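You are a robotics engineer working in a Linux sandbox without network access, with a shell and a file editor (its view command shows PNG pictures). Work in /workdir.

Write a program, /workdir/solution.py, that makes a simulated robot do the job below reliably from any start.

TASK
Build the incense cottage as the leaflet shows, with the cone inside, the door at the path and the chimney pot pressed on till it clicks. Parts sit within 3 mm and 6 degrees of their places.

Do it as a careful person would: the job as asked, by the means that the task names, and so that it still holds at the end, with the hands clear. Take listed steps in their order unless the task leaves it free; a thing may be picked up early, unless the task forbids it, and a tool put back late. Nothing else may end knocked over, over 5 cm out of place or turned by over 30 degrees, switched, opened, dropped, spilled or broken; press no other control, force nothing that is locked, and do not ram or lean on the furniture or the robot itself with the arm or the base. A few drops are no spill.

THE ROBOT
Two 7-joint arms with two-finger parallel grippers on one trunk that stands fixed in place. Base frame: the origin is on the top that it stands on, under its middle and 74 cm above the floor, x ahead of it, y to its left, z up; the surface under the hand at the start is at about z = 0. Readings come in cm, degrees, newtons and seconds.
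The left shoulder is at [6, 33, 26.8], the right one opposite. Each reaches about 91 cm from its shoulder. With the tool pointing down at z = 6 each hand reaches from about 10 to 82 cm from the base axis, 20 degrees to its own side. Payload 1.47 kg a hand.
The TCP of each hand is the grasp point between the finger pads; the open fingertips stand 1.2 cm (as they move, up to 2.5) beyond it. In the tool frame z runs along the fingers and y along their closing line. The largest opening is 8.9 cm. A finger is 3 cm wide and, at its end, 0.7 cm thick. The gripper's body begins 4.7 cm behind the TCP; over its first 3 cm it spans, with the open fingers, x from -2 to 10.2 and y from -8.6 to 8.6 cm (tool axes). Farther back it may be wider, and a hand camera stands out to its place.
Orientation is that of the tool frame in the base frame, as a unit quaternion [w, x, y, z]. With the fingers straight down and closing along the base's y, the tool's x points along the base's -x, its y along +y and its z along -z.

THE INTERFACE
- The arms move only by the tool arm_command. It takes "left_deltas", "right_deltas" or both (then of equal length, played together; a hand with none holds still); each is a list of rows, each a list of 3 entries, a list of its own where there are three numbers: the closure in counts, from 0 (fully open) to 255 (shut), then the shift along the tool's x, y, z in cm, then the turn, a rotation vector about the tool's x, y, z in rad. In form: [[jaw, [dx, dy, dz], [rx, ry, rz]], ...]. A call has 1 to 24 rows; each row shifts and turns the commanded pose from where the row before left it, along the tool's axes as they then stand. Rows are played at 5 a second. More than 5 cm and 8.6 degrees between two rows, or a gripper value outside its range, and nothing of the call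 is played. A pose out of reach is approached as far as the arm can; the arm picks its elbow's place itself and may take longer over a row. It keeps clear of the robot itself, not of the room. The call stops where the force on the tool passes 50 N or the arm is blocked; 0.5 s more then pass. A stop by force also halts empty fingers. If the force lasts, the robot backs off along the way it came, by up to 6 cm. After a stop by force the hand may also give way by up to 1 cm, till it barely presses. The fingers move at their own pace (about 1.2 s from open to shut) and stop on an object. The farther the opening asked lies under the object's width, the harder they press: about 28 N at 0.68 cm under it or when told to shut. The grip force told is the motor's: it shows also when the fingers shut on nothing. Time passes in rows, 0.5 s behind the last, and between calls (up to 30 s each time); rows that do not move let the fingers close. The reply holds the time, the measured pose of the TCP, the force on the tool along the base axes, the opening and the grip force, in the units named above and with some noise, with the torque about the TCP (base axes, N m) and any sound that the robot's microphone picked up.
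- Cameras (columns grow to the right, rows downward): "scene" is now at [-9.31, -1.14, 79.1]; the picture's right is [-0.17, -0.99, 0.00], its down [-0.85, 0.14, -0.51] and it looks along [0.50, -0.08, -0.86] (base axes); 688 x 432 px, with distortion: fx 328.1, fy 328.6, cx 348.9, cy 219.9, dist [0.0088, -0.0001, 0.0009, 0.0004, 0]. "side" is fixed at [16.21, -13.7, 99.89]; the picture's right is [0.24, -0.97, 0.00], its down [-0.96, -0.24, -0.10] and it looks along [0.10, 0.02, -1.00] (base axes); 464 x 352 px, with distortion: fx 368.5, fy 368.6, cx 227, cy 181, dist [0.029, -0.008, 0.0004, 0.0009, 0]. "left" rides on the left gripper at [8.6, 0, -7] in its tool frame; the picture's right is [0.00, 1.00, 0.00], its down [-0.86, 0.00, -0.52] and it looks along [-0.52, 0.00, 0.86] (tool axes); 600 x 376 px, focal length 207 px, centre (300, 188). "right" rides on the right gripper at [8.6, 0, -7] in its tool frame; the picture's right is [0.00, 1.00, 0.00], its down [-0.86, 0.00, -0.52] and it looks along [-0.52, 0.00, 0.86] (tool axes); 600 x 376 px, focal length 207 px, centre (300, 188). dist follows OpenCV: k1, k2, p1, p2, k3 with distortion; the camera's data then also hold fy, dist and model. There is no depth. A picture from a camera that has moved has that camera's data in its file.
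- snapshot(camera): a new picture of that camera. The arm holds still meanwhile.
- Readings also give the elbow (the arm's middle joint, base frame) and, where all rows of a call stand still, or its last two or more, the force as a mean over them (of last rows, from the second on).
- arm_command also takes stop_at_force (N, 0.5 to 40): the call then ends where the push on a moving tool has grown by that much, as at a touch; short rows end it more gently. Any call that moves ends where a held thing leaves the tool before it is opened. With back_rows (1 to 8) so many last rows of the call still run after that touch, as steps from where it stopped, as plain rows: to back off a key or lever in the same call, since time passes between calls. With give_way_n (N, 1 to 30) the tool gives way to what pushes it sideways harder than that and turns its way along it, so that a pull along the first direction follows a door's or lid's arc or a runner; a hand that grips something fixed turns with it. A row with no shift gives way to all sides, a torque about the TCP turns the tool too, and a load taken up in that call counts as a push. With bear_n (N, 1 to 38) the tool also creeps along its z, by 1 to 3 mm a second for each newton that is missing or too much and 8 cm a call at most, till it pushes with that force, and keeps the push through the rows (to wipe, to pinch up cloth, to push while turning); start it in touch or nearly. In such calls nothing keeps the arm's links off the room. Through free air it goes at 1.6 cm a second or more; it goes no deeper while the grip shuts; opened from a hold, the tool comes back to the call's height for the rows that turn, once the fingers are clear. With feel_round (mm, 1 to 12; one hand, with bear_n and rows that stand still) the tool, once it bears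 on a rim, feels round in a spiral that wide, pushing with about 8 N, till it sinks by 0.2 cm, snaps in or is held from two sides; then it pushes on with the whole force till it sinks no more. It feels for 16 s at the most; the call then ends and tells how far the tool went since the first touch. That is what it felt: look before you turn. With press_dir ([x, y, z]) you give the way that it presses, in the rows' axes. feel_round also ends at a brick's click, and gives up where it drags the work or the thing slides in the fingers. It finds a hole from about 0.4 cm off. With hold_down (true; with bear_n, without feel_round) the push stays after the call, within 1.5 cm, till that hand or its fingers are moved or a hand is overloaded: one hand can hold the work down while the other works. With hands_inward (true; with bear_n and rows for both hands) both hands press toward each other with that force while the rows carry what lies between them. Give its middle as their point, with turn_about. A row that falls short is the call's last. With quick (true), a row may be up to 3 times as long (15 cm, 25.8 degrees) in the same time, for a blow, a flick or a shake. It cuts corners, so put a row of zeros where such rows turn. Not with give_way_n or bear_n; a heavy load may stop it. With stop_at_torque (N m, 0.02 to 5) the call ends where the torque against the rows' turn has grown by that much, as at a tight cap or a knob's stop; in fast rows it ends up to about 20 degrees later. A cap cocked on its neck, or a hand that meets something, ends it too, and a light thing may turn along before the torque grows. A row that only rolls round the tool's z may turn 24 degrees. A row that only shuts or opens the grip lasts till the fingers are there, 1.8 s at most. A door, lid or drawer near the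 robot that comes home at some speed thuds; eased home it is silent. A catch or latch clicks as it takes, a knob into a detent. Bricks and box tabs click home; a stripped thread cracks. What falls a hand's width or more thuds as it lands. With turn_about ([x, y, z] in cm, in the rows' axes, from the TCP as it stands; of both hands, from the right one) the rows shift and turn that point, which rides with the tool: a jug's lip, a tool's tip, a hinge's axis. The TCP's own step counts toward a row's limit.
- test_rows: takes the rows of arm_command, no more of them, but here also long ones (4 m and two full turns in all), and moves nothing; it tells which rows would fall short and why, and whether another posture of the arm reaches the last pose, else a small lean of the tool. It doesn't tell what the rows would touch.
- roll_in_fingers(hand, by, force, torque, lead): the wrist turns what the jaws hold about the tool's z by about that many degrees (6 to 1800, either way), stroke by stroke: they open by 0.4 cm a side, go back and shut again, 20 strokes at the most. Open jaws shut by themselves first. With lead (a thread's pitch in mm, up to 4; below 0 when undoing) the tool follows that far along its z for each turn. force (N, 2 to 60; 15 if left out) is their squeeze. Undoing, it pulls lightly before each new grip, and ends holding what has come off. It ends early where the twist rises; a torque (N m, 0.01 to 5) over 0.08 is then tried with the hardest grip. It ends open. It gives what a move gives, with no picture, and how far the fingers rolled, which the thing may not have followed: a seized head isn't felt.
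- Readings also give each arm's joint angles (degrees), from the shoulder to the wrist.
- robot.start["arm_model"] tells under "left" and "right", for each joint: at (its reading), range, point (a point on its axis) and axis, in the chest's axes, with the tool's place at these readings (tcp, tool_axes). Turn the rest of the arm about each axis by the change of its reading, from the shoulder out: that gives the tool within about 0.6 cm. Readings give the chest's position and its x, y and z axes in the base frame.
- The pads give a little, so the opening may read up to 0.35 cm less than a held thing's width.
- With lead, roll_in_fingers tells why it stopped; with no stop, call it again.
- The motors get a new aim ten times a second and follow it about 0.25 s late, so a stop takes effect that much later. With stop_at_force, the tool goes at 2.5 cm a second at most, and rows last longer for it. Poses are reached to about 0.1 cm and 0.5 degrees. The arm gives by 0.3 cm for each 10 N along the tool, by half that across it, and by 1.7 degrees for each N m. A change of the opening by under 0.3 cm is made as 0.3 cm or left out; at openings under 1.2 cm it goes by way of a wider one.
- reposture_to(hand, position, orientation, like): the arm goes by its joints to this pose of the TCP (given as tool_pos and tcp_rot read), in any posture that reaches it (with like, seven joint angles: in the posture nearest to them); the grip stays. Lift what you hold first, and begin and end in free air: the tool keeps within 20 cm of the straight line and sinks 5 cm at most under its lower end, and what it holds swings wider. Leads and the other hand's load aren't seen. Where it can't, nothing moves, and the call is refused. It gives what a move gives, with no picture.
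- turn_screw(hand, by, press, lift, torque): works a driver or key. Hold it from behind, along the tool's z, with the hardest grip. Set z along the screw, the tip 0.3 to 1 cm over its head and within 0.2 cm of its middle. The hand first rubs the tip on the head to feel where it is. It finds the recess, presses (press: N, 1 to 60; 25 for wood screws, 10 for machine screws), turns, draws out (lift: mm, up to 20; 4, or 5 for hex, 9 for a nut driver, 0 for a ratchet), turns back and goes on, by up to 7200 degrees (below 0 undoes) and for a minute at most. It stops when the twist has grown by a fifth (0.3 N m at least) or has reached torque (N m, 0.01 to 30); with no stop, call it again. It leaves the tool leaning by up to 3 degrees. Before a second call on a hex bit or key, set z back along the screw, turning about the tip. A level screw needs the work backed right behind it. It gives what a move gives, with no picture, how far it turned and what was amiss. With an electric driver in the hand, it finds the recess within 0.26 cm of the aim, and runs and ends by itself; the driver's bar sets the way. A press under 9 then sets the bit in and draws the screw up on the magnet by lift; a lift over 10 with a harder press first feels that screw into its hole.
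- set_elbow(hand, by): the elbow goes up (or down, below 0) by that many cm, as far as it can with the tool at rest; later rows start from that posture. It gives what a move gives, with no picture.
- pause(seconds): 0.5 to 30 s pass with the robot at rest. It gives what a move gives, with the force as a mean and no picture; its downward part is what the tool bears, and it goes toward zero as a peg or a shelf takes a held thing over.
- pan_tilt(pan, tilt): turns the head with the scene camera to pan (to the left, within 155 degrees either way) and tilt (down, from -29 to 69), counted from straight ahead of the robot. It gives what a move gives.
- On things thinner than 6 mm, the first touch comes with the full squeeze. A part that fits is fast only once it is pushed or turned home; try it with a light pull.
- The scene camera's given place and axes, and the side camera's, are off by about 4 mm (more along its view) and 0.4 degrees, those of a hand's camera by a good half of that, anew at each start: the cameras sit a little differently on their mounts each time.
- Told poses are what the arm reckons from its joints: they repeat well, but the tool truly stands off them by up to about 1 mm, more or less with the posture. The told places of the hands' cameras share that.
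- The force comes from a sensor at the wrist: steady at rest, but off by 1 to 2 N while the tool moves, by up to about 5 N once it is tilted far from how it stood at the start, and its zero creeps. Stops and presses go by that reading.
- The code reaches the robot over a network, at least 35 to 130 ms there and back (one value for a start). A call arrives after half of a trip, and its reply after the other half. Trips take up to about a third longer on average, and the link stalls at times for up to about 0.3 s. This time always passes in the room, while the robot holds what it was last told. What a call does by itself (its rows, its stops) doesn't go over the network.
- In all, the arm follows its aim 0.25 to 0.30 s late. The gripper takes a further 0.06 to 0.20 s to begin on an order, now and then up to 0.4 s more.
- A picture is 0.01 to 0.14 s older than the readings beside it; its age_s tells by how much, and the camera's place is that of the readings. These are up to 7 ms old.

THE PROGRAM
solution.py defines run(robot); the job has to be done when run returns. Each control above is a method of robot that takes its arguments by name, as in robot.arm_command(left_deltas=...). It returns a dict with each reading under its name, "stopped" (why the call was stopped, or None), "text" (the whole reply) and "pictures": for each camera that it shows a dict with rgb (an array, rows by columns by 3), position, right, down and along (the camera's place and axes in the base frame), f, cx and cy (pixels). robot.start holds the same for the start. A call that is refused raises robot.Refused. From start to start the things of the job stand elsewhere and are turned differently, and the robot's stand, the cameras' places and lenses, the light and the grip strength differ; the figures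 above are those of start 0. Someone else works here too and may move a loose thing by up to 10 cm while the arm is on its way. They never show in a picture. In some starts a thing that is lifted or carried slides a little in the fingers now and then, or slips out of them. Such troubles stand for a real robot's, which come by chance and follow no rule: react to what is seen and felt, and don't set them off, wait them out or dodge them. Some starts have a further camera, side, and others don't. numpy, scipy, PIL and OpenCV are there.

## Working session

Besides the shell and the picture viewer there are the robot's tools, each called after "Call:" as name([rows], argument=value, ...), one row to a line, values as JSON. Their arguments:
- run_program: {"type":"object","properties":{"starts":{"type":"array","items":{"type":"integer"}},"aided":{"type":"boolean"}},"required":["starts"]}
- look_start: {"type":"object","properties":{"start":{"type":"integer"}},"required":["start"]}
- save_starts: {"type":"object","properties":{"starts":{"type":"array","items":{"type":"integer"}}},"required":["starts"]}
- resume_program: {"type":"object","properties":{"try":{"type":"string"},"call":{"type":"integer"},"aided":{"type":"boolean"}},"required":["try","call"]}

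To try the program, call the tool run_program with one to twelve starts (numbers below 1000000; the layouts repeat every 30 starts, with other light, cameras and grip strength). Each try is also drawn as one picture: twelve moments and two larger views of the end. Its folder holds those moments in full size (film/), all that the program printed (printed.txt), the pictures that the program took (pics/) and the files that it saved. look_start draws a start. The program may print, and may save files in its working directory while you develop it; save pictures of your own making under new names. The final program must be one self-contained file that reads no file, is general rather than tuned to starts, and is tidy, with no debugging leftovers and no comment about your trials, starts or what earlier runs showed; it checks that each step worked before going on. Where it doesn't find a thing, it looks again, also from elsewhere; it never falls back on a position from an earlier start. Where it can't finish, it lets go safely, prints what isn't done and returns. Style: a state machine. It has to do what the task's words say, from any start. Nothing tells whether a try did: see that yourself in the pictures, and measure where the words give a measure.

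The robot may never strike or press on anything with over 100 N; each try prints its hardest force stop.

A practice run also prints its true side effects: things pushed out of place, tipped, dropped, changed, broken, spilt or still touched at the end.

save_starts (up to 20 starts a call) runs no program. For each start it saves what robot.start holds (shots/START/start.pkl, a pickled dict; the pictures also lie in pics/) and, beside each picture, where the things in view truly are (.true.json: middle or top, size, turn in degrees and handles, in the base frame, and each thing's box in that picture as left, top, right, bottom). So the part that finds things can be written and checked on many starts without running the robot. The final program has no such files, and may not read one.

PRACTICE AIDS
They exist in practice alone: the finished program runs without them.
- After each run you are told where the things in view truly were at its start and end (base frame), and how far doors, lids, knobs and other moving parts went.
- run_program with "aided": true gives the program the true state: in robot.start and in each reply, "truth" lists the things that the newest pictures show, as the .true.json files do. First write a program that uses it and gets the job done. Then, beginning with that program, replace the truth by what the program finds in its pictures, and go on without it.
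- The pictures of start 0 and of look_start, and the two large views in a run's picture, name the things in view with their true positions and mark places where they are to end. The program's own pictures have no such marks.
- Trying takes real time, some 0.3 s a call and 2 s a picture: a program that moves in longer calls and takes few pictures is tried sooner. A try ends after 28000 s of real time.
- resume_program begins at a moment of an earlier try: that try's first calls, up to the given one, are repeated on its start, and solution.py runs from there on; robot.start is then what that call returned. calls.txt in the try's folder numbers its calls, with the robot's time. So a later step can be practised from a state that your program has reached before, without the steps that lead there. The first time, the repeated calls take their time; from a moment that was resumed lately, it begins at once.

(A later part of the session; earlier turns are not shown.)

```bash
cd /workdir && cat src/c_vision.py src/d_motion.py
```

```text
# -------------------------------------------------------------------- seeing

# Each colour is a choice of ranges: hue, saturation, and brightness relative to the base's grey.
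COLOURS = {
    "pale": [((-999, 999), (-1, 0.17), (0.42, 9))],
    None: [((-999, 999), (-9, 9), (-9, 9))],
    "gold": [((27, 58), (0.56, 2), (0.15, 9))],
    "purple": [((250, 315), (0.2, 0.8), (0.15, 9))],
    "green": [((85, 146), (0.15, 0.6), (0.15, 9))],
    "red": [((2, 17), (0.36, 0.8), (0.22, 9))],
    "orange": [((-5, 26), (0.63, 2), (-1, 9)), ((12, 28), (0.44, 2), (1.0, 9))],
}


class Camera:
    """What has been learnt of a hand camera: how it sits on its mount, and how it sees the base's grey."""

    def __init__(self):
        self.correction = np.zeros(6)
        self.grey = np.array([152.0, 150.0, 143.0])
        self.calibrated = False


class Picture:
    """A hand camera's picture, with the pose and opening of the hand that took it."""

    def __init__(self, data, camera, tool, opening):
        self.camera, self.tool, self.opening = camera, tool, opening
        self.rgb = cv2.GaussianBlur(np.asarray(data["rgb"], np.float32), (0, 0), 0.6)
        u, _, vt = np.linalg.svd(np.column_stack([data["right"], data["down"], data["along"]]))
        self.told = pose(data["position"], u @ vt)
        self.focal = np.array([data["f"], data.get("fy", data["f"])])
        self.centre = np.array([data["cx"], data["cy"]]) - 0.5
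        self.size = np.array(self.rgb.shape[1::-1])
        self.refresh()

    def refresh(self):
        """Take over the camera's present calibration."""
        self.eye = self.told @ twist(self.camera.correction)
        self.maps = {}
        margin = 3 if self.camera.calibrated else 15
        self.covered = cv2.dilate(self.silhouette(hand(self.opening, False), self.tool), np.ones((margin, margin)))

    def pixels(self, in_camera):
        return in_camera[..., :2] / np.maximum(in_camera[..., 2:], 0.2) * self.focal + self.centre

    def project(self, points):
        return self.pixels(carry(inverse(self.eye), points))

    def silhouette(self, shape, at):
        mask = np.zeros(self.rgb.shape[:2], np.uint8)
        for solid in shape.solids:
            corners = carry(inverse(self.eye) @ at, solid.corners)
            ahead, behind = corners[corners[:, 2] > 1], corners[corners[:, 2] <= 1]
            cuts = [a + (b - a) * (a[2] - 1) / (a[2] - b[2]) for a in ahead for b in behind]
            if len(ahead):
                outline = np.int32(np.round(8 * self.pixels(np.array([*ahead, *cuts]))))
                cv2.fillConvexPoly(mask, cv2.convexHull(outline), 1, shift=3)
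        return mask

    def at(self, image, pixels):
        index = np.clip(np.rint(pixels), 0, self.size - 1).astype(np.int32)
        return image[index[..., 1], index[..., 0]]

    def shows(self, pixels):
        """Whether these pixels lie in the picture and are not covered by the hand."""
        return ((pixels > 2) & (pixels < self.size - 3)).all(axis=-1) & (self.at(self.covered, pixels) == 0)

    def sees(self, points, others):
        """Whether these points are in view, and not behind one of the other things."""
        seen = self.shows(self.project(points))
        for other, other_at in others:
            seen[seen] = ~other.hides(other_at, self.eye[:3, 3], points[seen])
        return seen

    def colour(self, name):
        """For each pixel, how well it has this colour: 0 to 1."""
        if name not in self.maps:
            hsv = cv2.cvtColor(np.float32(self.rgb / self.camera.grey / 2), cv2.COLOR_RGB2HSV)
            values = (hsv[..., 0] + 30) % 360 - 30, hsv[..., 1], 2 * hsv[..., 2]
            self.maps[name] = np.max([
                np.min([np.clip(0.5 + np.minimum(v - low, high - v) / soft, 0, 1)
                        for v, (low, high), soft in zip(values, ranges, (4, 0.1, 0.15))], axis=0)
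                for ranges in COLOURS[name]], axis=0).astype(np.float32)
        return self.maps[name]

    def outline(self, shape, at, others=()):
        """The shape's edge points that can be seen: their indices, pixels, and normals in the picture.

        A normal points out of the shape where the edge is part of its silhouette, which is also told.
        """
        eye, turn = self.eye[:3, 3], at[:3, :3]
        points = carry(at, shape.point)
        view = (eye - points) @ turn
        front1, front2 = (shape.n1 * view).sum(axis=1) > 0, (shape.n2 * view).sum(axis=1) > 0
        rim = front1 != front2
        steep = (shape.n1 * unit(view)).sum(axis=1) > 0.25
        wanted = rim | (front1 & shape.is_sharp & (steep | ~shape.is_mark))
        index = np.flatnonzero(wanted & (points[:, 2] > -0.3))
        index = index[self.sees(points[index], [(shape, at), *others])]
        pixels = self.project(points[index])
        normals = unit(self.project(points[index] + 0.01 * shape.along[index] @ turn.T) - pixels)[:, ::-1] * (1, -1)
        outward = self.project(points[index] + 0.01 * (shape.n1 + shape.n2)[index] @ turn.T) - pixels
        normals *= np.where((normals * outward).sum(axis=1) < 0, -1, 1)[:, None]
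        return index, pixels, normals, rim[index]

    def edges(self, pixels, normals, rim, colour, reach):
        """Seek an edge along each normal; gives its offset in pixels and its strength."""
        if not len(pixels):
            return np.zeros(0), np.zeros(0)
        steps = np.arange(-reach - 1, reach + 1.01, 0.5)
        line = pixels[:, None] + steps[:, None] * normals[:, None]
        aside = (normals[:, ::-1] * (1, -1))[:, None]

        def across(image):
            return sum(cv2.remap(image, np.float32(line + k * aside), None, cv2.INTER_CUBIC,
                                 borderMode=cv2.BORDER_REPLICATE) for k in (-1, 0, 1)) / 3

        rgb, own = across(self.rgb), across(self.colour(colour))
        rise = norm(rgb[:, 2:] - rgb[:, :-2])
        rise = np.hypot(rise, 25 * rim[:, None] * np.maximum(own[:, :-2] - own[:, 2:], 0))
        before, here, after = rise[:, :-2], rise[:, 1:-1], rise[:, 2:]
        peaks = np.where((here > before) & (here >= after) & self.shows(line[:, 2:-2]), here, 0)
        best = (np.sqrt(peaks) * np.exp(-0.5 * (steps[2:-2] / reach) ** 2)).argmax(axis=1)
        a, b, c, strength = (v[np.arange(len(best)), best] for v in (before, here, after, peaks))
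        return steps[2:-2][best] + np.clip(0.25 * (a - c) / np.minimum(a - 2 * b + c, -1e-6), -0.3, 0.3), strength


EDGE_STRENGTH = 5.0


def adjust(scene, sigma, reaches):
    """Find the numbers for which models' edges lie best on the pictures' edges.

    scene(numbers) lists (picture, its eye, shape, its pose, the things that may hide it).
    The numbers are expected near zero, within sigma. Gives them and their covariance.
    """
    sigma = np.asarray(sigma, float)
    numbers, prior = np.zeros(len(sigma)), np.diag(sigma ** -2)
    weight_sum = prior
    for reach in reaches:
        matches = []
        for picture, eye, shape, at, others in scene(numbers):
            picture.eye = eye
            index, pixels, normals, rim = picture.outline(shape, at, others)
            offset, strength = picture.edges(pixels, normals, rim, shape.colour, reach)
            good = strength > EDGE_STRENGTH
            matches.append((shape.point[index[good]], (pixels + offset[:, None] * normals)[good], normals[good],
                            np.minimum(strength[good] / 15, 1)))

        def misses(trial):
            return np.concatenate([((picture.pixels(carry(inverse(eye) @ at, points)) - found) * normals).sum(axis=1)
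                                   for (picture, eye, _, at, _), (points, found, normals, _)
                                   in zip(scene(trial), matches)])

        miss, trust = misses(numbers), np.concatenate([m[3] for m in matches])
        slope = np.column_stack([(misses(numbers + step) - miss) / 1e-4 for step in 1e-4 * np.eye(len(sigma))])
        step = np.zeros(len(sigma))
        for scale in reach * np.array([2, 1, 0.7, 0.5, 0.4, 0.4]):
            weighted = slope.T * trust / (1 + ((miss + slope @ step) / scale) ** 2) ** 2
            weight_sum = weighted @ slope + prior
            step = -np.linalg.solve(weight_sum, weighted @ miss + prior @ numbers)
        numbers = numbers + step
    return numbers, np.linalg.inv(weight_sum)


def nudged(at, pivot, axes, numbers):
    """A pose shifted along and turned about the given axes, at a pivot."""
    frame = pose(pivot, axes)
    return frame @ twist(numbers) @ inverse(frame) @ at


# How far a pose may be off: shifts in cm, then turns in rad.
STANDING = (1.0, 1.0, 0.004, 1e-4, 1e-4, 0.2)
UPRIGHT = (1.0, 1.0, 0.1, 1e-4, 1e-4, 0.2)
ANYHOW = (1.0, 1.0, 1.0, 0.3, 0.3, 0.3)


def fit(pictures, shape, at, others=(), sigma=STANDING, axes=None):
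    """The pose near the given one that fits the pictures best. sigma is told along the axes."""
    pivot = carry(at, shape.middle)

    def scene(numbers):
        moved = nudged(at, pivot, axes, numbers)
        return [(picture, picture.eye, shape, moved, others) for picture in pictures]

    return nudged(at, pivot, axes, adjust(scene, sigma, (7, 4.5, 2.5, 1.5, 1.5))[0])


def evidence(pictures, shape, at, others=()):
    """How well the pictures bear out a pose, 0 to 1: edges where it has them, and its colour (or glare) within.

    Gives None where they show too little of that place to tell.
    """
    on_edge, coloured, in_view = [], [], 0
    points = carry(at, shape.middle + 0.9 * (thin_out(shape.skin, 200) - shape.middle))
    for picture in pictures:
        index, pixels, normals, rim = picture.outline(shape, at, others)
        offset, strength = picture.edges(pixels, normals, rim, shape.colour, 2.0)
        on_edge.append(((np.abs(offset) < 1.0) & (strength > EDGE_STRENGTH))[rim | shape.is_mark[index]])
        seen = picture.sees(points, others)
        pixels = picture.project(points[seen])
        glare = picture.at(picture.rgb, pixels).max(axis=1, initial=0) > 240
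        coloured.append(np.maximum(picture.at(picture.colour(shape.colour), pixels), glare))
        in_view = max(in_view, seen.mean())
    on_edge, coloured = np.concatenate(on_edge), np.concatenate(coloured)
    if len(on_edge) < 15 or in_view < 0.25:
        return None
    return float(on_edge.mean() * min(1.0, coloured.mean() / 0.7))


def calibrate(camera, pictures, base, others):
    """Find how the camera sits on its mount from pictures of the base; gives the base's pose."""
    def placed(numbers):
        return nudged(base, base[:3, 3], None, [*numbers[6:8], -base[2, 3], 0, 0, numbers[8]])

    def scene(numbers):
        correction = twist(camera.correction + numbers[:6])
        return [(picture, picture.told @ correction, BASE, placed(numbers), others) for picture in pictures]

    numbers, _ = adjust(scene, [0.3] * 3 + [0.005] * 3 + [1, 1, 0.1], (9, 6, 4, 2.5, 1.5, 1.5))
    base = placed(numbers)
    camera.correction = camera.correction + numbers[:6]
    camera.calibrated = True
    plain = carry(base, [(x, y, BASE_TOP) for x in np.arange(3, 9.5, 0.5) for y in (-6, -5, -4, -1, 0, 1, 2, 6)])
    greys = []
    for picture in pictures:
        picture.refresh()
        pixels = picture.project(plain)
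        greys.append(picture.at(picture.rgb, pixels[picture.shows(pixels)]))
    if sum(map(len, greys)):
        camera.grey = np.median(np.vstack(greys), axis=0)
    return base


def face_match(pictures, at, others):
    """For each kind of wall, how well its openings match where the face of a wall at this pose is not plain."""
    x, z = (v.ravel() for v in np.meshgrid(np.arange(-3.6, 3.7, 0.15), np.arange(1.5, 6.1, 0.15)))
    holes = np.array([np.any([(x > x0) & (x < x1) & (z > z0) & (z < z1) for x0, x1, z0, z1 in openings], axis=0)
                      for openings in OPENINGS.values()])
    basis = np.column_stack([x ** 0, x, z, x * x, x * z, z * z])
    total, area_sum = np.zeros(len(holes)), 300.0
    for picture in pictures:
        side = np.sign(carry(inverse(at), picture.eye[:3, 3])[1])
        points = carry(at, np.column_stack([x, np.full_like(x, side * THICK / 2), z]))
        seen = picture.sees(points, others)
        if seen.mean() > 0.7:
            pixels = picture.project(points)
            rgb, plain = picture.at(picture.rgb, pixels), seen & ~holes.any(axis=0)
            stray = np.sqrt(norm(rgb - basis @ np.linalg.lstsq(basis[plain], rgb[plain], rcond=None)[0]))
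            area = cv2.contourArea(cv2.convexHull(np.float32(pixels[seen])))
            total += area * np.nan_to_num(np.corrcoef(stray[seen], holes[:, seen])[0, 1:])
            area_sum += area
    return dict(zip(OPENINGS, total / area_sum))


class Search:
    """Seeks a shape by its colour. Pixels that show one of the things in alike tell nothing."""

    def __init__(self, pictures, shape, alike):
        self.pictures, self.shape = pictures, shape
        self.gap = float(np.clip(shape.radius * 0.07, 0.25, 0.7))
        self.inner = shape.middle + 0.85 * (thin_out(shape.skin, 40) - shape.middle)
        self.border = thin_out(np.flatnonzero(~shape.is_mark), 120)
        self.telling = [1 - np.max([picture.covered] + [picture.silhouette(*other) for other in alike], axis=0)
                        for picture in pictures]
        for mask in self.telling:
            mask[[0, -1]] = mask[:, [0, -1]] = 0
        self.maps = [picture.colour(shape.colour) * mask for picture, mask in zip(pictures, self.telling)]

    def mean(self, images, points_and_weights):
        """The images' mean over sets of points (for each picture its own), and how many points tell."""
        total, count = 0, 0
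        for picture, image, mask, (points, weights) in zip(self.pictures, images, self.telling, points_and_weights):
            pixels = picture.project(points)
            seen = picture.at(mask, pixels) * weights
            total, count = total + (picture.at(image, pixels) * seen).sum(axis=-1), count + seen.sum(axis=-1)
        return total / np.maximum(count, 1), count

    def score(self, poses, gap):
        """Poses score by the shape's colour on its faces and just within its outline, and the want of it outside."""
        shape, scores = self.shape, np.zeros(len(poses))
        points = self.inner @ poses[:, :3, :3].transpose(0, 2, 1) + poses[:, None, :3, 3]
        inside, count = self.mean(self.maps, itertools.repeat((points, 1.0)))
        keep = (inside > 0.45) & (count > 0.7 * len(self.inner))
        points, n1, n2, along = (v[self.border] @ poses[keep, :3, :3].transpose(0, 2, 1)
                                 for v in (shape.point, shape.n1, shape.n2, shape.along))
        points += poses[keep, None, :3, 3]
        within, beyond = [], []
        for picture in self.pictures:
            view = picture.eye[:3, 3] - points
            out = unit(np.cross(along, view))
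            out *= gap * np.sign((out * (n1 + n2)).sum(axis=-1, keepdims=True))
            rim = 1.0 * (((n1 * view).sum(axis=-1) > 0) != ((n2 * view).sum(axis=-1) > 0))
            within.append((points - 0.6 * out, rim))
            beyond.append((points + out, rim))
        scores[keep] = (inside[keep] + self.mean(self.maps, within)[0]) / 2 - 0.8 * self.mean(self.maps, beyond)[0]
        return scores * count / (count + 0.3 * len(self.inner))

    def climb(self, at, sigma):
        """Better a pose by random trials, in ever smaller steps."""
        random = np.random.default_rng(0)
        for share in (0.6, 0.5, 0.4, 0.3, 0.2, 0.15):
            steps = random.normal(size=(int(25 * sum(s > 0.15 for s in sigma)), 6)) * sigma * share
            steps[0] = 0
            trials = np.array([nudged(at, carry(at, self.shape.middle), None, step) for step in steps])
            scores = self.score(trials, self.gap * (0.3 + 1.5 * share))
            at = trials[scores.argmax()]
        return scores.max(), at

    def poses(self, rests, area, sigma, count):
        """Likely poses, the best first: within sigma of one of the rests (poses at x = y = 0), within an area."""
        (x0, x1), (y0, y1) = area
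        step, middle = 1.6 * self.gap, self.shape.middle
        grid = np.array([(x, y, 0) for x in np.arange(x0, x1, step) for y in np.arange(y0, y1, step)])
        grown = [cv2.dilate(image, np.ones((7, 7))) for image in self.maps]
        found, likely = [], {}
        for rest in rests:
            x, y, z = carry(rest, middle)
            if round(z * 2) not in likely:
                likely[round(z * 2)] = grid[self.mean(grown, itertools.repeat((grid[:, None] + z * Z, 1.0)))[0] > 0.55]
            trials = np.repeat(rest[None], len(likely[round(z * 2)]), axis=0)
            trials[:, :3, 3] += likely[round(z * 2)] - (x, y, 0)
            scores = self.score(trials, 1.3 * self.gap)
            found += [(scores[k], trials[k]) for k in np.argsort(-scores)[:30] if scores[k] > 0.25]
        best = []
        for _, at in sorted(found, key=lambda entry: -entry[0]):
            if len(best) < count and all(norm(carry(at, middle) - carry(other, middle)) > 0.3 * self.shape.radius + 0.6
                                         or apart(at, other)[1] > 40 for other in best):
                best.append(at)
        return [at for _, at in sorted((self.climb(at, sigma) for at in best), key=lambda entry: -entry[0])]


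# -------------------------------------------------------------------- moving

DOWN = np.diag([-1.0, 1.0, -1.0])
STILL = [0.0, 0.0, 0.0]
WRIST = 24.7


def pointing_down(yaw):
    return rot(Z, yaw) @ DOWN


def yaw_and_lean(at):
    """Split a tool's orientation into a yaw and, after it, a lean about a level axis (a rotation vector)."""
    axis = np.cross(-Z, at[:3, 2])
    lean = unit(axis) * np.radians(between(-Z, at[:3, 2]))
    return yaw_of(Rotation.from_rotvec(-lean).as_matrix() @ at[:3, :3] @ DOWN), lean


def blend(a, b, share):
    turn = Rotation.from_rotvec(share * rotvec(a[:3, :3].T @ b[:3, :3])).as_matrix()
    return pose(a[:3, 3] + share * (b[:3, 3] - a[:3, 3]), a[:3, :3] @ turn)


def at_height(at, z):
    return shifted(at, (z - at[2, 3]) * Z)


def thin_way(poses):
    return [poses[k] for k in np.unique(np.linspace(0, len(poses) - 1, 10).round().astype(int))]


class Link:
    """The robot, its latest readings, and the sounds that it has heard."""

    def __init__(self, robot):
        self.robot, self.readings = robot, robot.start
        self.heard = []

    def call(self, control, **arguments):
        self.readings = getattr(self.robot, control)(**arguments)
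        self.heard += re.findall("[a-z]+", str(self.readings.get("heard") or ""))
        return self.readings


class Arm:
    """One arm with its hand and camera. aim is the pose that it was last told."""

    def __init__(self, link, name):
        self.link, self.name = link, name
        self.side = 1 if name == "left" else -1
        self.shoulder = np.array([6.0, 33.0 * self.side, 26.8])
        self.camera = Camera()
        self.aim = self.tool
        self.jaw = 0
        self.settled = False

    def reading(self, what):
        return self.link.readings[f"{self.name}_{what}"]

    @property
    def tool(self):
        w, x, y, z = self.reading("tcp_rot")
        return pose(self.reading("tool_pos"), Rotation.from_quat([x, y, z, w]).as_matrix())

    @property
    def opening(self):
        return self.reading("opening")

    @property
    def force(self):
        return np.array(self.reading("ft_force"))

    def rows(self, start, poses, step, turn):
        """Rows that lead from start through the poses, none longer than step and turn."""
        rows = []
        for goal in poses:
            distance, angle = apart(start, goal)
            count = max(1, int(np.ceil(max(distance / step, angle / turn) - 1e-6)))
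            way = [blend(start, goal, k / count) for k in range(count + 1)]
            for a, b in zip(way, way[1:]):
                move = inverse(a) @ b
                rows.append([self.jaw, move[:3, 3].tolist(), rotvec(move[:3, :3]).tolist()])
            start = goal
        return rows

    def play(self, rows, **options):
        return self.link.call("arm_command", **{self.name + "_deltas": rows}, **options)

    def follow(self, poses, step=3.0, turn=8.0, settle=False, **options):
        """Move through the poses. Gives why the move was stopped, or None."""
        rows = self.rows(self.aim, poses, step, turn) + [[self.jaw, STILL, STILL]] * (2 if settle else 0)
        for k in range(0, len(rows), 24):
            stopped = self.play(rows[k:k + 24], **options)["stopped"]
            if stopped:
                self.aim, self.settled = self.tool, False
                return stopped
        self.aim, self.settled = poses[-1], settle
        distance, angle = apart(self.aim, self.tool)
        if settle and distance < 0.4 and angle < 2:
            self.aim = blend(self.aim, self.tool, 0.6)
        return None

    def set_opening(self, opening):
        self.jaw = int(np.clip(round(255 * (1 - opening / FULL_OPENING)), 0, 255))
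        self.play([[self.jaw, STILL, STILL]])

    def look(self):
        if not self.settled:
            self.link.call("pause", seconds=0.5)
            self.settled = True
        data = self.link.robot.snapshot(camera=self.name)["pictures"][self.name]
        return Picture(data, self.camera, self.tool, self.opening)

    def polar(self, at):
        """A tool pose seen from the shoulder: bearing, radius and height of the wrist, roll, and lean.

        Roll is the tool's yaw less the bearing; the last joint allows it from about 0 to 360.
        """
        yaw, lean = yaw_and_lean(at)
        wrist = at[:3, 3] - WRIST * at[:3, 2] - self.shoulder
        bearing = np.degrees(np.arctan2(wrist[1], wrist[0]))
        return np.array([bearing, norm(wrist[:2]), at[2, 3], (yaw - bearing) % 360, *lean])

    def arc(self, start, goal, from_here=True):
        """Poses from start to goal that swing round the shoulder and keep the last joint within its range."""
        a, b = self.polar(start), self.polar(goal)
        if from_here:
            a[3] -= 360 * round((a[3] - 180 - self.side * self.reading("joint angles")[6]) / 360)
        turn = abs(b[0] + b[3] - a[0] - a[3]) + np.degrees(norm(b[4:] - a[4:]))
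        count = int(max(apart(start, goal)[0] / 2.7, turn / 7.5)) + 1
        poses = []
        for k in range(1, count + 1):
            bearing, radius, z, roll, *lean = a + (b - a) * k / count
            axes = Rotation.from_rotvec(lean).as_matrix() @ pointing_down(bearing + roll)
            poses.append(at_height(pose(self.shoulder + radius * rot(Z, bearing)[:, 0] + WRIST * axes[:, 2], axes), z))
        return poses

    def strain(self, at):
        """A cost for how near a pose is to the end of the arm's reach or of the last joint's range."""
        stretch = norm(at[:3, 3] - WRIST * at[:3, 2] - self.shoulder)
        off_middle = abs(self.polar(at)[3] - (185 if self.side > 0 else 170))
        return (max(0, stretch - 64) ** 2 + max(0, 28 - stretch) ** 2) / 12 + max(0, off_middle - 125) ** 2 / 150

    def reaches(self, poses):
        """Whether the arm can follow these poses from where it is."""
        rows = self.rows(self.aim, poses, 100, 100)
        try:
            return "fall short" not in self.link.robot.test_rows(**{self.name + "_deltas": rows})["text"]
        except self.link.robot.Refused:
            return False
```

```bash
cd /workdir && cat src/e_bench.py src/f_plan.py dev/footer.py dev/lib.py dev/resume.py
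```

```text
# ----------------------------------------------------------------- the bench

ROUND = 10


class Thing:
    """A thing on the bench. It looks the same after a turn by period; at is its pose, where that is known."""

    def __init__(self, name, shape, period, at=None):
        self.name, self.shape, self.period, self.at = name, shape, period, at

    @property
    def upright(self):
        return between(self.at[:3, 2], Z) < 1e-1

    def spins(self, step=None):
        return [flat(0, 0, 0, yaw) for yaw in range(0, 360, step or self.period)]

    def rests(self):
        """The poses in which it may be found standing, at x = y = 0."""
        return [flat(0, 0, RACK_TOP if self.shape in TABS else 0, yaw) for yaw in range(0, min(self.period, 180), 10)]

    def tumbles(self):
        """Poses of all kinds, with its middle over x = y = 0, in which it may have come to rest after a fall."""
        turns = [rot(Z, yaw) @ rot(X, lean) @ rot(Y if self.shape in TABS else Z, spin)
                 for lean in (20, 45, 70, 90) + ((0,) if self.shape in TABS else (0, 120, 150, 180))
                 for yaw in range(0, 360, 20 if lean % 180 or self.period > ROUND else 360)
                 for spin in range(0, 360 if self.shape in TABS else self.period, 45)]
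        return [pose(z * Z - turn @ self.shape.middle, turn) for turn in turns for z in np.arange(0.5, 15, 1.0)
                if z + ((self.shape.corners - self.shape.middle) @ turn[2]).min() > -1.0]

    def flips(self):
        """Turns about its middle after which its outline is much the same."""
        axis, step = (Y, 90) if self.shape in OPENINGS else (X, 180) if self.shape in (CUP, POT) else (X, 360)
        return [pose(self.shape.middle, rot(axis, angle)) @ pose(-self.shape.middle) for angle in range(0, 360, step)]


class Seat:
    """A place for a part on a host. The part comes down to it from the height clear, a little aside."""

    def __init__(self, host, local, clear=2.3, aside=(0, 0, 0)):
        self.host, self.local, self.clear, self.aside = host, local, clear, np.array(aside, float)

    @property
    def at(self):
        return self.host.at @ self.local


class Part(Thing):
    """A part with its seat in the cottage. It is gripped across width, the fingertips at the height tips."""

    def __init__(self, name, shape, period, seat, width, tips):
        super().__init__(name, shape, period)
        self.seat, self.width, self.tips = seat, width, tips
        self.placed = False


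TABLE = Shape(None, [box(-100, 100, -100, 100, -5, 0)], step=50)
LEAFLET = Shape(None, [plate([(0, 0), (12, 26.5), (20, 26.5), (20, 0)], 140)], step=6)
UNKNOWN = Shape(None, [box(-30, 30, 0, 40, 0, 12)], step=6)
POLE = Shape(None, [turned((8, 0), (8, 19)), box(-12, 3, -3, 3, 0, 60)], step=4)
COLUMN = Shape(None, [turned((6.4, 0), (6.4, 1.5)), turned((5.2, 0), (5.2, 30))], step=3)
ROBOT = [(POLE, pose()), (COLUMN, pose((6, 33, 0))), (COLUMN, pose((6, -33, 0)))]
FOUND, STILL_THERE = 0.6, 0.45


def judge(pictures, shape, guesses, others, sigma, axes=None):
    """Fit a shape from each of the guesses; gives the best evidence (0 if nothing is seen), and that pose."""
    fits = [fit(pictures, shape, guess, others, sigma, axes) for guess in guesses]
    return max(((evidence(pictures, shape, at, others) or 0, at) for at in fits), key=first, default=(0, None))


class Bench:
    """What is known of the things on the bench. The parts are listed in the leaflet's order."""

    def __init__(self):
        self.table = Thing("table", TABLE, 360, pose())
        self.base = base = Thing("base", BASE, 360)
        self.racks = [Thing("rack", shape, 360) for shape in RACKS]
        self.leaflet_foot = None
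        x, y = HOUSE

        def on_base(name, shape, u, v, yaw, tips=3.9, **approach):
            return Part(name, shape, 180, Seat(base, flat(u, v, BASE_TOP, yaw), **approach), THICK, tips)

        cup = Part("burner cup", CUP, ROUND, Seat(base, flat(x, y, BASE_TOP - 0.9, 0)), 2.76, 1.1)
        roof = Part("roof", ROOF, 180, Seat(base, flat(x, y, BASE_TOP + WALL_HEIGHT - 0.6, 0)), 2.6, 4.5)
        self.parts = [
            cup,
            Part("incense cone", CONE, ROUND, Seat(cup, flat(0, 0, 1.5, 0)), 1.4, 0.95),
            on_base("two-window wall", WINDOW_WALL, x, y + 3.55, 0),
            on_base("outer end wall", END_WALL, x - 4.75, y, 90, clear=8.6, aside=0.3 * Y),
            on_base("inner end wall", END_WALL, x + 4.75, y, 90, clear=8.6, aside=-0.3 * Y),
            on_base("door wall", DOOR_WALL, x, y - 3.55, 0, clear=8.6),
            roof,
            Part("chimney pot", POT, ROUND, Seat(roof, flat(0, 0, 6.4, 0)), 2.4, 0.5),
            on_base("short fir", SHORT_FIR, 7.6, -2.5, 0, tips=2.6),
            on_base("tall fir", TALL_FIR, 6.8, 4.0, 0, tips=4.4)]
        self.things = [base, *self.racks, *self.parts]

    def known(self, *but):
        """Shape and pose of each thing whose pose is known, but for some."""
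        return [(thing.shape, thing.at) for thing in self.things if thing.at is not None and thing not in but]

    def leaflet(self):
        return [(LEAFLET, pose((self.leaflet_foot, 0, 0)))] if self.leaflet_foot else []

    def obstacles(self, *but):
        return self.known(*but) + self.leaflet()

    def unknown(self):
        """The stretches of bench on both sides of the kit, where other things may stand."""
        ys = [y for shape, at in self.known() for y in carry(at, shape.corners)[:, 1]] or [0]
        return [(UNKNOWN, flat(30, max(ys) + 2, 0, 0)), (UNKNOWN, flat(30, min(ys) - 2, 0, 180))]

    def move(self, thing, at):
        """Note a thing's new pose, or None; the parts that are built onto it go along."""
        thing.at = at
        for part in self.parts:
            if part.placed and part.seat.host is thing:
                self.move(part, None if at is None else part.seat.at)

    def refit(self, thing, pictures):
        """Look for a thing near its last pose. Gives whether it is there, or None if that place is not in view.

        Heights are measured only where the pictures can tell them: of a wide thing, or from several places.
        """
        others = self.known(thing)
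        if evidence(pictures, thing.shape, thing.at, others) is None:
            return None
        sigma = ANYHOW if not thing.upright else UPRIGHT if thing is self.base or len(pictures) > 1 else STANDING
        score, at = judge(pictures, thing.shape, [thing.at], others, sigma)
        log("refit", thing.name, round(score, 2), (at[:3, 3] - thing.at[:3, 3]).round(2), round(apart(at, thing.at)[1], 1))
        if score > STILL_THERE:
            self.move(thing, at)
        return score > STILL_THERE

    def search(self, thing, pictures):
        alike = [known for known in self.known(thing) if known[0].colour == thing.shape.colour]
        return Search(pictures, thing.shape, alike + self.leaflet())

    def area(self):
        return (-4, (self.leaflet_foot or 64) + 1), (-62, 38)

    def is_free(self, thing, at):
        """Whether no known thing is in the way of this pose."""
        points = carry(at, thing.shape.middle + 0.7 * (thin_out(thing.shape.skin, 60) - thing.shape.middle))
        return all((shape.depth(carry(inverse(other), points)) < 0.1).mean() < 0.35 for shape, other in self.known(thing))

    def find(self, thing, pictures):
        """Search for a thing that stands. Other missing parts of its colour that turn up are noted too."""
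        rivals = [thing] if thing is self.base else [p for p in self.parts if p.shape.colour == thing.shape.colour]
        for guess in self.search(thing, pictures).poses(thing.rests(), self.area(), STANDING, 3 + len(rivals)):
            missing = {other.shape: other for other in reversed(rivals) if other.at is None}
            if missing and self.is_free(thing, guess):
                guesses = [guess @ spin for spin in thing.spins(180)] if thing.period == 360 else [guess]
                score, at, shape = max(((*judge(pictures, shape, guesses, self.known(), UPRIGHT), shape)
                                        for shape in missing), key=first)
                log("candidate", thing.name, round(score, 2), at[:3, 3].round(1))
                if score > FOUND:
                    self.move(missing[shape], at)

    def find_fallen(self, part, pictures):
        """Search for a part that may lie in any way."""
        guesses = [guess @ flip for guess in self.search(part, pictures).poses(part.tumbles(), self.area(), ANYHOW, 8)[:3]
                   for flip in part.flips() if self.is_free(part, guess)]
        score, at = judge(pictures, part.shape, guesses, self.known(), ANYHOW)
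        log("fallen", part.name, round(score, 2), at is not None and (at[:3, 3].round(1), round(between(at[:3, 2], Z))))
        if score > FOUND:
            part.at = at

    def sort_walls(self, walls, pictures):
        """Tell these walls apart by their faces: of the poses found, each gets the one that matches best."""
        places = [wall.at for wall in walls if wall.at is not None]
        matches = [face_match(pictures, at, [known for known in self.known() if known[1] is not at]) for at in places]
        log("faces", [np.round(list(m.values()), 2) for m in matches])
        order = max(itertools.permutations(walls, len(places)),
                    key=lambda order: sum(match[wall.shape] for wall, match in zip(order, matches)))
        for wall in walls:
            wall.at = places[order.index(wall)] if wall in order else None
        for wall in order:
            self.refit(wall, pictures)

    def find_rack(self, rack, pictures):
        """A rack is sought under the plates that stand in it."""
        guesses = [flat(*part.at[:2, 3], 0, yaw_of(part.at)) @ spin @ pose(-y * Y)
                   for part in self.parts if part.shape in TABS and part.at is not None and part.upright and not part.placed
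                   for y, length in RACKS[rack.shape] if 0 < length - TABS[part.shape] < 0.3 for spin in part.spins()]
        votes = [sum(distance < 1 and angle < 20 for distance, angle in (apart(a, b) for b in guesses)) for a in guesses]
        score, at = judge(pictures, rack.shape, [g for g, v in zip(guesses, votes) if v == max(votes)], self.known(), UPRIGHT)
        log("rack", votes, round(score, 2))
        if score > STILL_THERE:
            rack.at = at

    def update(self, pictures, held=None):
        """Check all things against the pictures, and search for those that are missing."""
        for thing in self.things:
            if thing.at is not None and thing is not held and self.refit(thing, pictures) is False:
                self.move(thing, None)
        if self.base.at is None:
            self.find(self.base, pictures)
        missing = [part for part in self.parts if part.at is None and part is not held and self.base.at is not None]
        for part in missing:
            part.placed = False
            if part.at is None:
                self.find(part, pictures)
        self.sort_walls([part for part in missing if part.shape in OPENINGS], pictures)
        for rack in self.racks:
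            if rack.at is None:
                self.find_rack(rack, pictures)

    def find_leaflet(self, pictures):
        """The leaflet's foot is where the bench turns pale, beyond the base."""
        xs = np.arange(carry(self.base.at, BASE.corners)[:, 0].max() + 2, 70, 0.25)
        points = np.array([[(x, self.base.at[1, 3] + y, 0) for y in range(-12, 13)] for x in xs])
        pale, seen = 0, 0
        for picture in pictures:
            pixels = picture.project(points)
            pale = pale + (picture.at(picture.colour("pale"), pixels) * picture.shows(pixels)).sum(axis=1)
            seen = seen + picture.shows(pixels).sum(axis=1)
        beyond = np.flatnonzero(pale > 0.4 * seen + 1)
        self.leaflet_foot = xs[beyond[0]] if len(beyond) else xs[-1]


# ------------------------------------------------------------------ planning

ROOMY = 2.0
PAD = 3.0

# Where a lying part can be gripped: across what width, at what height of it, and its half thickness there.
EDGE_HOLDS = {WINDOW_WALL: [(8.4, 4.3, 0.45)], DOOR_WALL: [(8.4, 4.3, 0.45)], END_WALL: [(8.0, 4.3, 0.45)],
              TALL_FIR: [(3.6, 2.95, 0.45), (2.55, 5.9, 0.45)], SHORT_FIR: [(2.8, 1.95, 0.45), (2.0, 3.9, 0.45)],
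              CUP: [(2.76, 0, 1.3)], CONE: [(1.3, 0, 0.55)], POT: [(2.35, 0, 1.1)], ROOF: [(2.6, 6.2, 1.0)]}


def gap(shape, at, other, other_at):
    """About how far two things are apart, up to ROOMY."""
    least = ROOMY
    if norm(carry(at, shape.middle) - carry(other_at, other.middle)) < shape.radius + other.radius + ROOMY:
        for a, b, a_in_b in ((shape, other, inverse(other_at) @ at), (other, shape, inverse(at) @ other_at)):
            points = carry(a_in_b, a.skin)
            near = ((points > b.corners.min(axis=0) - ROOMY) & (points < b.corners.max(axis=0) + ROOMY)).all(axis=1)
            least = b.depth(points[near]).min(initial=least)
    return least


class Grasp:
    """A way to hold a part: the tool's pose in the part's frame, and the opening with which it comes and goes.

    The tool is tilted about its closing line; the pads' front edges cross the part's axis at a height, and that
    far from their lower corner. A righting grasp takes a lying part with the pads' other corner, to stand it up.
    """

    def __init__(self, part, spin, tilt, width, height, from_corner, righting=False):
        self.width, self.righting = width, righting
        self.opening = min(FULL_OPENING, width + (1.6 if part.period == ROUND else 2.0))
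        axes = spin[:3, :3] @ DOWN @ rot(Y, tilt)
        tip = np.array([-np.sign(axes[2, 0]) * (PAD / 2 - from_corner), 0, tip_reach(width)])
        self.tool = pose(height * Z - axes @ tip, axes)


def plain_grasps(part):
    for tilt in (0, 15, -15, 30, -30, 45, -45):
        slope = abs(np.sin(np.radians(tilt)))
        from_corner = min(PAD / 2, 0.2 / max(slope, 0.01))
        for spin in part.spins({ROUND: 20, 180: 90 if part.shape is ROOF else 180}[part.period]):
            yield Grasp(part, spin, tilt, part.width, part.tips + from_corner * slope, from_corner)


def righting_grasps(part):
    if part.period == ROUND:
        level = [yaw_of(pose(turn=np.outer(part.at[2, :3], X)))]
    else:
        level = [90] if part.shape in TABS else [0, 90]
    for (width, height, half), angle in itertools.product(EDGE_HOLDS[part.shape], (22, 30, 37, 45, 53, 60, 68)):
        sin, cos = np.sin(np.radians(angle)), np.cos(np.radians(angle))
        beyond = min(PAD / 2, (half - 0.12) / cos)
        for yaw, half_turn, sign in itertools.product(level, (0, 180), (1, -1)):
            yield Grasp(part, flat(0, 0, 0, yaw + half_turn), sign * angle, width,
                        max(height, PAD * sin + 0.15) - beyond * sin, PAD - beyond, True)


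Plan = collections.namedtuple("Plan", "cost arm grasp seat spin")


class Planner:
    """Chooses hand, grasp and seat for a part, and ways that keep clear of the things on the bench."""

    def __init__(self, bench):
        self.bench = bench

    def crowding(self, tool, grasp, part, at):
        """A cost for how near the hand comes to other things; it may come close to those that the part touches."""
        shape, cost = hand(grasp.opening), 0
        if carry(tool, hand(grasp.width).corners)[:, 2].min() < -0.05:
            return np.inf
        for other, other_at in self.bench.obstacles(part) + ROBOT:
            room = gap(shape, tool, other, other_at)
            if room < ROOMY:
                touched = gap(part.shape, at, other, other_at) < 0.15
                if room < (0.03 if touched else 0.25):
                    return np.inf
                cost += 0 if touched and other in (BASE, CUP, ROOF, *RACKS) else 2 * (ROOMY - room) ** 2
        return cost + sum(max(0, -gap(shape, tool, *zone)) for zone in self.bench.unknown())

    def way(self, arm, start, goal, opening, load=None, from_here=True):
        """Poses from start to goal: up, across at the least height that is clear, and down.

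        A load is a part and the tool's pose in its frame.
        """
        moving = [(hand(opening), pose())] + ([(load[0].shape, inverse(load[1]))] if load else [])
        obstacles = self.bench.obstacles(*(load[:1] if load else ())) + self.bench.unknown() + [(TABLE, pose())]
        lowest = max(start[2, 3], goal[2, 3])
        for z in np.arange(lowest, max(lowest, 36) + 1, 1.5):
            across = [at_height(start, z)] + arm.arc(at_height(start, z), at_height(goal, z), from_here)
            if all(gap(shape, tool @ in_tool, *obstacle) > 1.2
                   for tool in across for shape, in_tool in moving for obstacle in obstacles):
                break
        return across + [goal]

    def lifted_clear(self, tool, opening):
        """The tool's pose, raised till the hand is well clear of all things."""
        while any(gap(hand(opening), tool, *obstacle) < ROOMY for obstacle in self.bench.obstacles()):
            tool = shifted(tool, 1.5 * Z)
        return tool

    def stands(self, part):
        """Seats where a part can stand for a while: free slots in the racks, or free places on the table."""
        if part.shape in TABS:
            seats = [Seat(rack, pose((0, y, RACK_TOP))) for rack in self.bench.racks if rack.at is not None
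                     for y, length in RACKS[rack.shape] if length > TABS[part.shape]]
            return [seat for seat in seats if all(gap(part.shape, seat.at, *other) > 1 for other in self.bench.known(part, seat.host))]
        return self.free_places(part, pose())

    def free_places(self, part, rest):
        """Seats on the table in this rest, well away from other things, the nearest first."""
        seats = [Seat(self.bench.table, shifted(rest, (x, y, 0))) for x in range(14, 50, 3) for y in range(-42, 16, 3)]
        others = self.bench.obstacles(part) + self.bench.unknown() + ROBOT
        seats = [seat for seat in seats if all(shape.depth(carry(inverse(at), seat.at[:3, 3] + Z)) > part.shape.radius + 2.5
                                               for shape, at in others)]
        return sorted(seats, key=lambda seat: norm(seat.at[:3, 3] - part.at[:3, 3]))

    def best_end(self, arm, part, grasp, seats):
        """The cheapest way to set the part down with this grasp, or None."""
        def spins(seat):
            if seat.host is not self.bench.table:
                return part.spins(20 if part.period == ROUND else None)
            return [inverse(seat.local) @ pose(seat.local[:3, 3], rot(Z, yaw) @ seat.local[:3, :3]) for yaw in range(0, 360, 30)]

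        ends = sorted((Plan(arm.strain(seat.at @ spin @ grasp.tool), arm, grasp, seat, spin)
                       for seat in seats for spin in spins(seat)), key=first)
        best = None
        for end in ends:
            if best and (best.cost < end.cost + 0.5 or end.cost > 2):
                break
            at = end.seat.at @ end.spin
            cost = end.cost + self.crowding(at @ grasp.tool, grasp, part, at)
            if cost < (best.cost if best else np.inf):
                best = end._replace(cost=cost)
        return best

    def plans(self, arms, working, part, grasps, seats):
        """Workable plans to bring the part to one of the seats, the cheapest first."""
        picks = [(arm.strain(tool) + (between(tool[:3, 2], -Z) / (25 if grasp.righting else 12)) ** 2
                  + (0 if arm is working else 6), arm, grasp, tool)
                 for grasp in grasps for tool in [part.at @ grasp.tool] for arm in arms if tool[2, 2] < -0.25]
        plans = []
        for cost, arm, grasp, tool in sorted(picks, key=first):
            if len(plans) >= 12 and cost > plans[11].cost:
                break
            cost += self.crowding(tool, grasp, part, part.at)
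            end = cost < np.inf and self.best_end(arm, part, grasp, seats)
            if end:
                plans = sorted(plans + [end._replace(cost=cost + end.cost)], key=first)
        return plans[:20]

    def choices(self, arms, working, part):
        """Plans for a part: straight to its seat; else, to stand it up; else, to lay an upturned one on its side."""
        yield from self.plans(arms, working, part, plain_grasps(part), [part.seat])
        grasps = [*plain_grasps(part), *righting_grasps(part)]
        yield from self.plans(arms, working, part, grasps, self.stands(part)[:12])


# ---- development only
import pickle as _pickle, time as _time, traceback as _tb, base64 as _b64
_REC, _CK, _B, _LOG, _NOTE = [], [], [None], [], []
DROPS = {}
def log(*a):
    line = " ".join(str(x) for x in a); _LOG.append("    " + line)
    if line[:3].isupper(): _NOTE.append("%d:%s" % (len(_CK) - 1, line[:44]))
def _show(at): return '(%.2f %.2f %.2f yaw %.1f tilt %.1f)'%(*at[:3,3],yaw_of(at),between(at[:3,2],Z))
class _Robot:
    def __init__(s, robot): s.r, s.n, s.start, s.Refused = robot, 0, robot.start, robot.Refused
    def __getattr__(s, name):
        def call(**a):
            s.n += 1
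            r = s.last = getattr(s.r, name)(**a)
            if r.get("heard"): log("heard", r["heard"]); _NOTE.append(str(r["heard"]))
            st = r.get("stopped")
            if st and "as much as" not in st: log("STOP", st.split("):")[-1][:90])
            return r
        return call
_look = Arm.look
def _look2(self):
    p = _look(self); b = _B[0]; r = self.link.robot.last; data = dict(r["pictures"][self.name]); data["rgb"] = np.asarray(data["rgb"], np.uint8)
    _REC.append(dict(data=data, tool=self.tool, opening=self.opening, arm=self.name, state=b.state_name, part=b.part and b.part.name, ck=len(_CK) - 1,
                     correction=self.camera.correction.copy(), grey=self.camera.grey.copy(), calibrated=self.camera.calibrated, truth=r.get("truth"),
                     in_hand=b.in_hand, things=[(t.name, None if t.at is None else t.at.copy(), getattr(t, "placed", None)) for t in b.bench.things]))
    key = b.part and {"outer end wall": "end wall", "inner end wall": "end wall", "roof": "cottage roof"}.get(b.part.name, b.part.name)
    tr = sorted([t for t in (r.get("truth") or []) if t["name"] == key], key=lambda t: norm(np.array(t["centre"]) - self.tool[:3, 3]))
    log("picture", len(_REC) - 1, *[(t["centre"], t["yaw"], t["tilt"], "in tool", carry(inverse(self.tool), t["centre"]).round(2).tolist()) for t in tr[:1]])
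    return p
Arm.look = _look2
def _save(b):
    T = b.bench.things + [b.bench.table]
    return dict(call=b.link.robot.n, state=b.state_name, things=[(None if t.at is None else t.at.tolist(), getattr(t, "placed", None)) for t in b.bench.things], foot=b.bench.leaflet_foot and float(b.bench.leaflet_foot),
                arms=[(a.aim.tolist(), a.jaw, a.camera.correction.tolist(), a.camera.grey.tolist(), a.camera.calibrated) for a in b.arms], arm=b.arms.index(b.arm),
                part=b.part and T.index(b.part), grasp=b.grasp and {k: np.asarray(v).tolist() for k, v in b.grasp.__dict__.items()},
                seat=b.seat and (b.part is not None and b.seat is b.part.seat, T.index(b.seat.host), b.seat.local.tolist()),
                spin=None if b.spin is None else b.spin.tolist(), in_hand=None if b.in_hand is None else b.in_hand.tolist(), holding=bool(b.holding))
def _restore(b, c):
    A = lambda v: None if v is None else np.array(v); T = b.bench.things + [b.bench.table]
    for t, (at, placed) in zip(T, c["things"]):
        t.at = A(at)
        if placed is not None: t.placed = placed
    b.bench.leaflet_foot = c["foot"]
    for a, (aim, a.jaw, co, gr, a.camera.calibrated) in zip(b.arms, c["arms"]): a.aim, a.camera.correction, a.camera.grey = A(aim), A(co), A(gr)
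    b.arm = b.arms[c["arm"]]; b.part = c["part"] and T[c["part"]]; b.spin, b.in_hand, b.holding = A(c["spin"]), A(c["in_hand"]), c["holding"]
    if c["grasp"]: b.grasp = Grasp.__new__(Grasp); b.grasp.__dict__.update(c["grasp"], tool=A(c["grasp"]["tool"]))
    if c["seat"]: b.seat = b.part.seat if c["seat"][0] else Seat(T[c["seat"][1]], A(c["seat"][2]))
    b.link.robot.n = c["call"]
    return getattr(b, c["state"])
RESUME, HOOK = None, None
def run(robot):
    robot = _Robot(robot)
    if RESUME: robot.start = robot.pause(seconds=0.5)
    b = _B[0] = Builder(robot); t0 = _time.time()
    state = _restore(b, RESUME) if RESUME else b.make_room
    robot.n += bool(RESUME)
    trace = []
    try:
        while state:
            b.state_name = getattr(state, "__name__", None) or state.func.__name__
            _CK.append(_save(b))
            _LOG.append("#%d %.0fs/%.0f/%.0f %s %s %s" % (len(_CK) - 1, b.link.readings["time_s"], _time.time() - t0, _time.process_time(), b.state_name, b.part and b.part.name, b.arm.name))
            if b.state_name in ("survey", "settle", "retry", "examine", "change_hands") and b.part: _NOTE.append("%d:%s %s" % (len(_CK) - 1, b.state_name, b.part.name[:9]))
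            state = HOOK(b, state) if HOOK else state()
            if b.state_name == "survey":
                for t in b.bench.things:
                    if not getattr(t, "placed", False): log("   ", t.name, None if t.at is None else _show(t.at))
    except Exception:
        print("CRASH", _tb.format_exc()[-900:])
    finally:
        print("; ".join(_NOTE)[:900], "| cpu %.0f real %.0f" % (_time.process_time(), _time.time() - t0))
        open("log.txt", "w").write("\n".join(_LOG) + "\n")
        _pickle.dump(_REC, open("rec.pkl", "wb")); _pickle.dump(_CK, open("ck.pkl", "wb"))
"""Loads the sources into one namespace for offline work."""
import glob,json,pickle,sys,time,os
os.chdir('/workdir')
for _f in sorted(glob.glob('/workdir/src/*.py')):
    exec(compile(open(_f).read(),_f,'exec'))
SH={'cottage base':(BASE,0),'door wall':(DOOR_WALL,2),'two-window wall':(WINDOW_WALL,2),'end wall':(END_WALL,2),'tall fir':(TALL_FIR,2),'short fir':(SHORT_FIR,2),'burner cup':(CUP,0),'incense cone':(CONE,0),'cottage roof':(ROOF,0),'chimney pot':(POT,0)}
def truth(s):
    th={}
    for f in glob.glob(f'/workdir/shots/{s%30}/pics/*.true.json'):
        for t in json.load(open(f))['things']: th[(t['name'],tuple(t['centre']))]=t
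    out=[(t['name'],SH[t['name']][0],flat(*t['centre'][:2],SH[t['name']][1],t['yaw'])) for t in th.values() if t['name'] in SH]
    for n,_,at in list(out):
        if n=='two-window wall': out.append(('rack',RACK,shifted(at,[0,0,-2])))
        if n=='short fir': out.append(('rack',RACK,at@pose([0,5.2,-2])))
    return out
def tool_of(r,h):
    w,x,y,z=r[h+'_tcp_rot']; return pose(r[h+'_tool_pos'],Rotation.from_quat([x,y,z,w]).as_matrix())
def draw(p,things,scale=2,col=(0,255,0),im=None,others=()):
    if im is None: im=cv2.resize(np.clip(p.rgb,0,255).astype(np.uint8)[...,::-1],None,fx=scale,fy=scale,interpolation=cv2.INTER_CUBIC)
    for sh,at in things:
        i,px,n,rim=p.outline(sh,at,others)
        for q in px: cv2.circle(im,tuple(np.int32(np.round(((q+.5)*scale-.5)*8))),4,col,-1,cv2.LINE_AA,3)
    return im
def mont(ims,cols,flip=True):
    ims=[i[::-1,::-1] if flip else i for i in ims]
    h=max(i.shape[0] for i in ims); w=max(i.shape[1] for i in ims)
    out=np.zeros(((len(ims)+cols-1)//cols*h,cols*w,3),np.uint8)
    for k,i in enumerate(ims): out[k//cols*h:k//cols*h+i.shape[0],k%cols*w:k%cols*w+i.shape[1]]=i
    return out
def show(at): return '(%.2f %.2f %.2f yaw %.1f tilt %.1f)'%(*at[:3,3],yaw_of(at),between(at[:3,2],Z))
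def load(run):
    return pickle.load(open(glob.glob(f'/workdir/runs/{run}*/rec.pkl')[0],'rb'))
def picture(d,camera=None):
    if camera is None:
        camera=Camera(); camera.correction=d['correction']; camera.grey=d['grey']; camera.calibrated=d['calibrated']
    return Picture(d['data'],camera,d['tool'],d['opening'])
def crop(p,pt,things,half=45,sc=7,extra=(),others=()):
    im=draw(p,things,sc,others=others)
    for pts,col in extra:
        for q in p.project(pts): cv2.circle(im,tuple(np.int32(np.round(((q+.5)*sc-.5)*8))),6,col,-1,cv2.LINE_AA,3)
    c=(p.project(pt)*sc).astype(int); h=half*sc
    return im[max(0,c[1]-h):c[1]+h,max(0,c[0]-h):c[0]+h]
def thing(d,name): return [at for n,at,_ in d['things'] if n==name][0]
def log(*a): pass
SH["wall rack"],SH["panel rack"]=[(r,0) for r in RACKS]
SIZE_MID={CUP:1.1,CONE:1.7,POT:1.25,ROOF:3.6,BASE:1.2,**{r:1.0 for r in RACKS},TALL_FIR:3.975,SHORT_FIR:2.475,WINDOW_WALL:2.875,DOOR_WALL:2.875,END_WALL:2.875}
def true_things(d):
    """upright things of a picture's truth: name, shape, pose"""
    return [(t['name'],SH[t['name']][0],flat(*t['centre'][:2],t['centre'][2]-SIZE_MID[SH[t['name']][0]],t['yaw'])) for t in d['truth'] or [] if t['name'] in SH and t['tilt']<3]
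def calibrated(R):
    d=[d for d in R if d['calibrated'] and d['arm']=='right'][0]
    c=Camera(); c.correction=d['correction']; c.grey=d['grey']; c.calibrated=True; return c
# usage: resume.py run checkpoint [extra.py]
import sys,glob,pickle,subprocess
run=glob.glob('/workdir/runs/%s*'%sys.argv[1])[0]; c=pickle.load(open(run+'/ck.pkl','rb'))[int(sys.argv[2])]
subprocess.run(['/workdir/build.sh']+sys.argv[3:])
open('/workdir/solution.py','a').write('\nRESUME = %r\n'%c)
print(run.split('/')[-1],'call',c['call'],c['state'])
```

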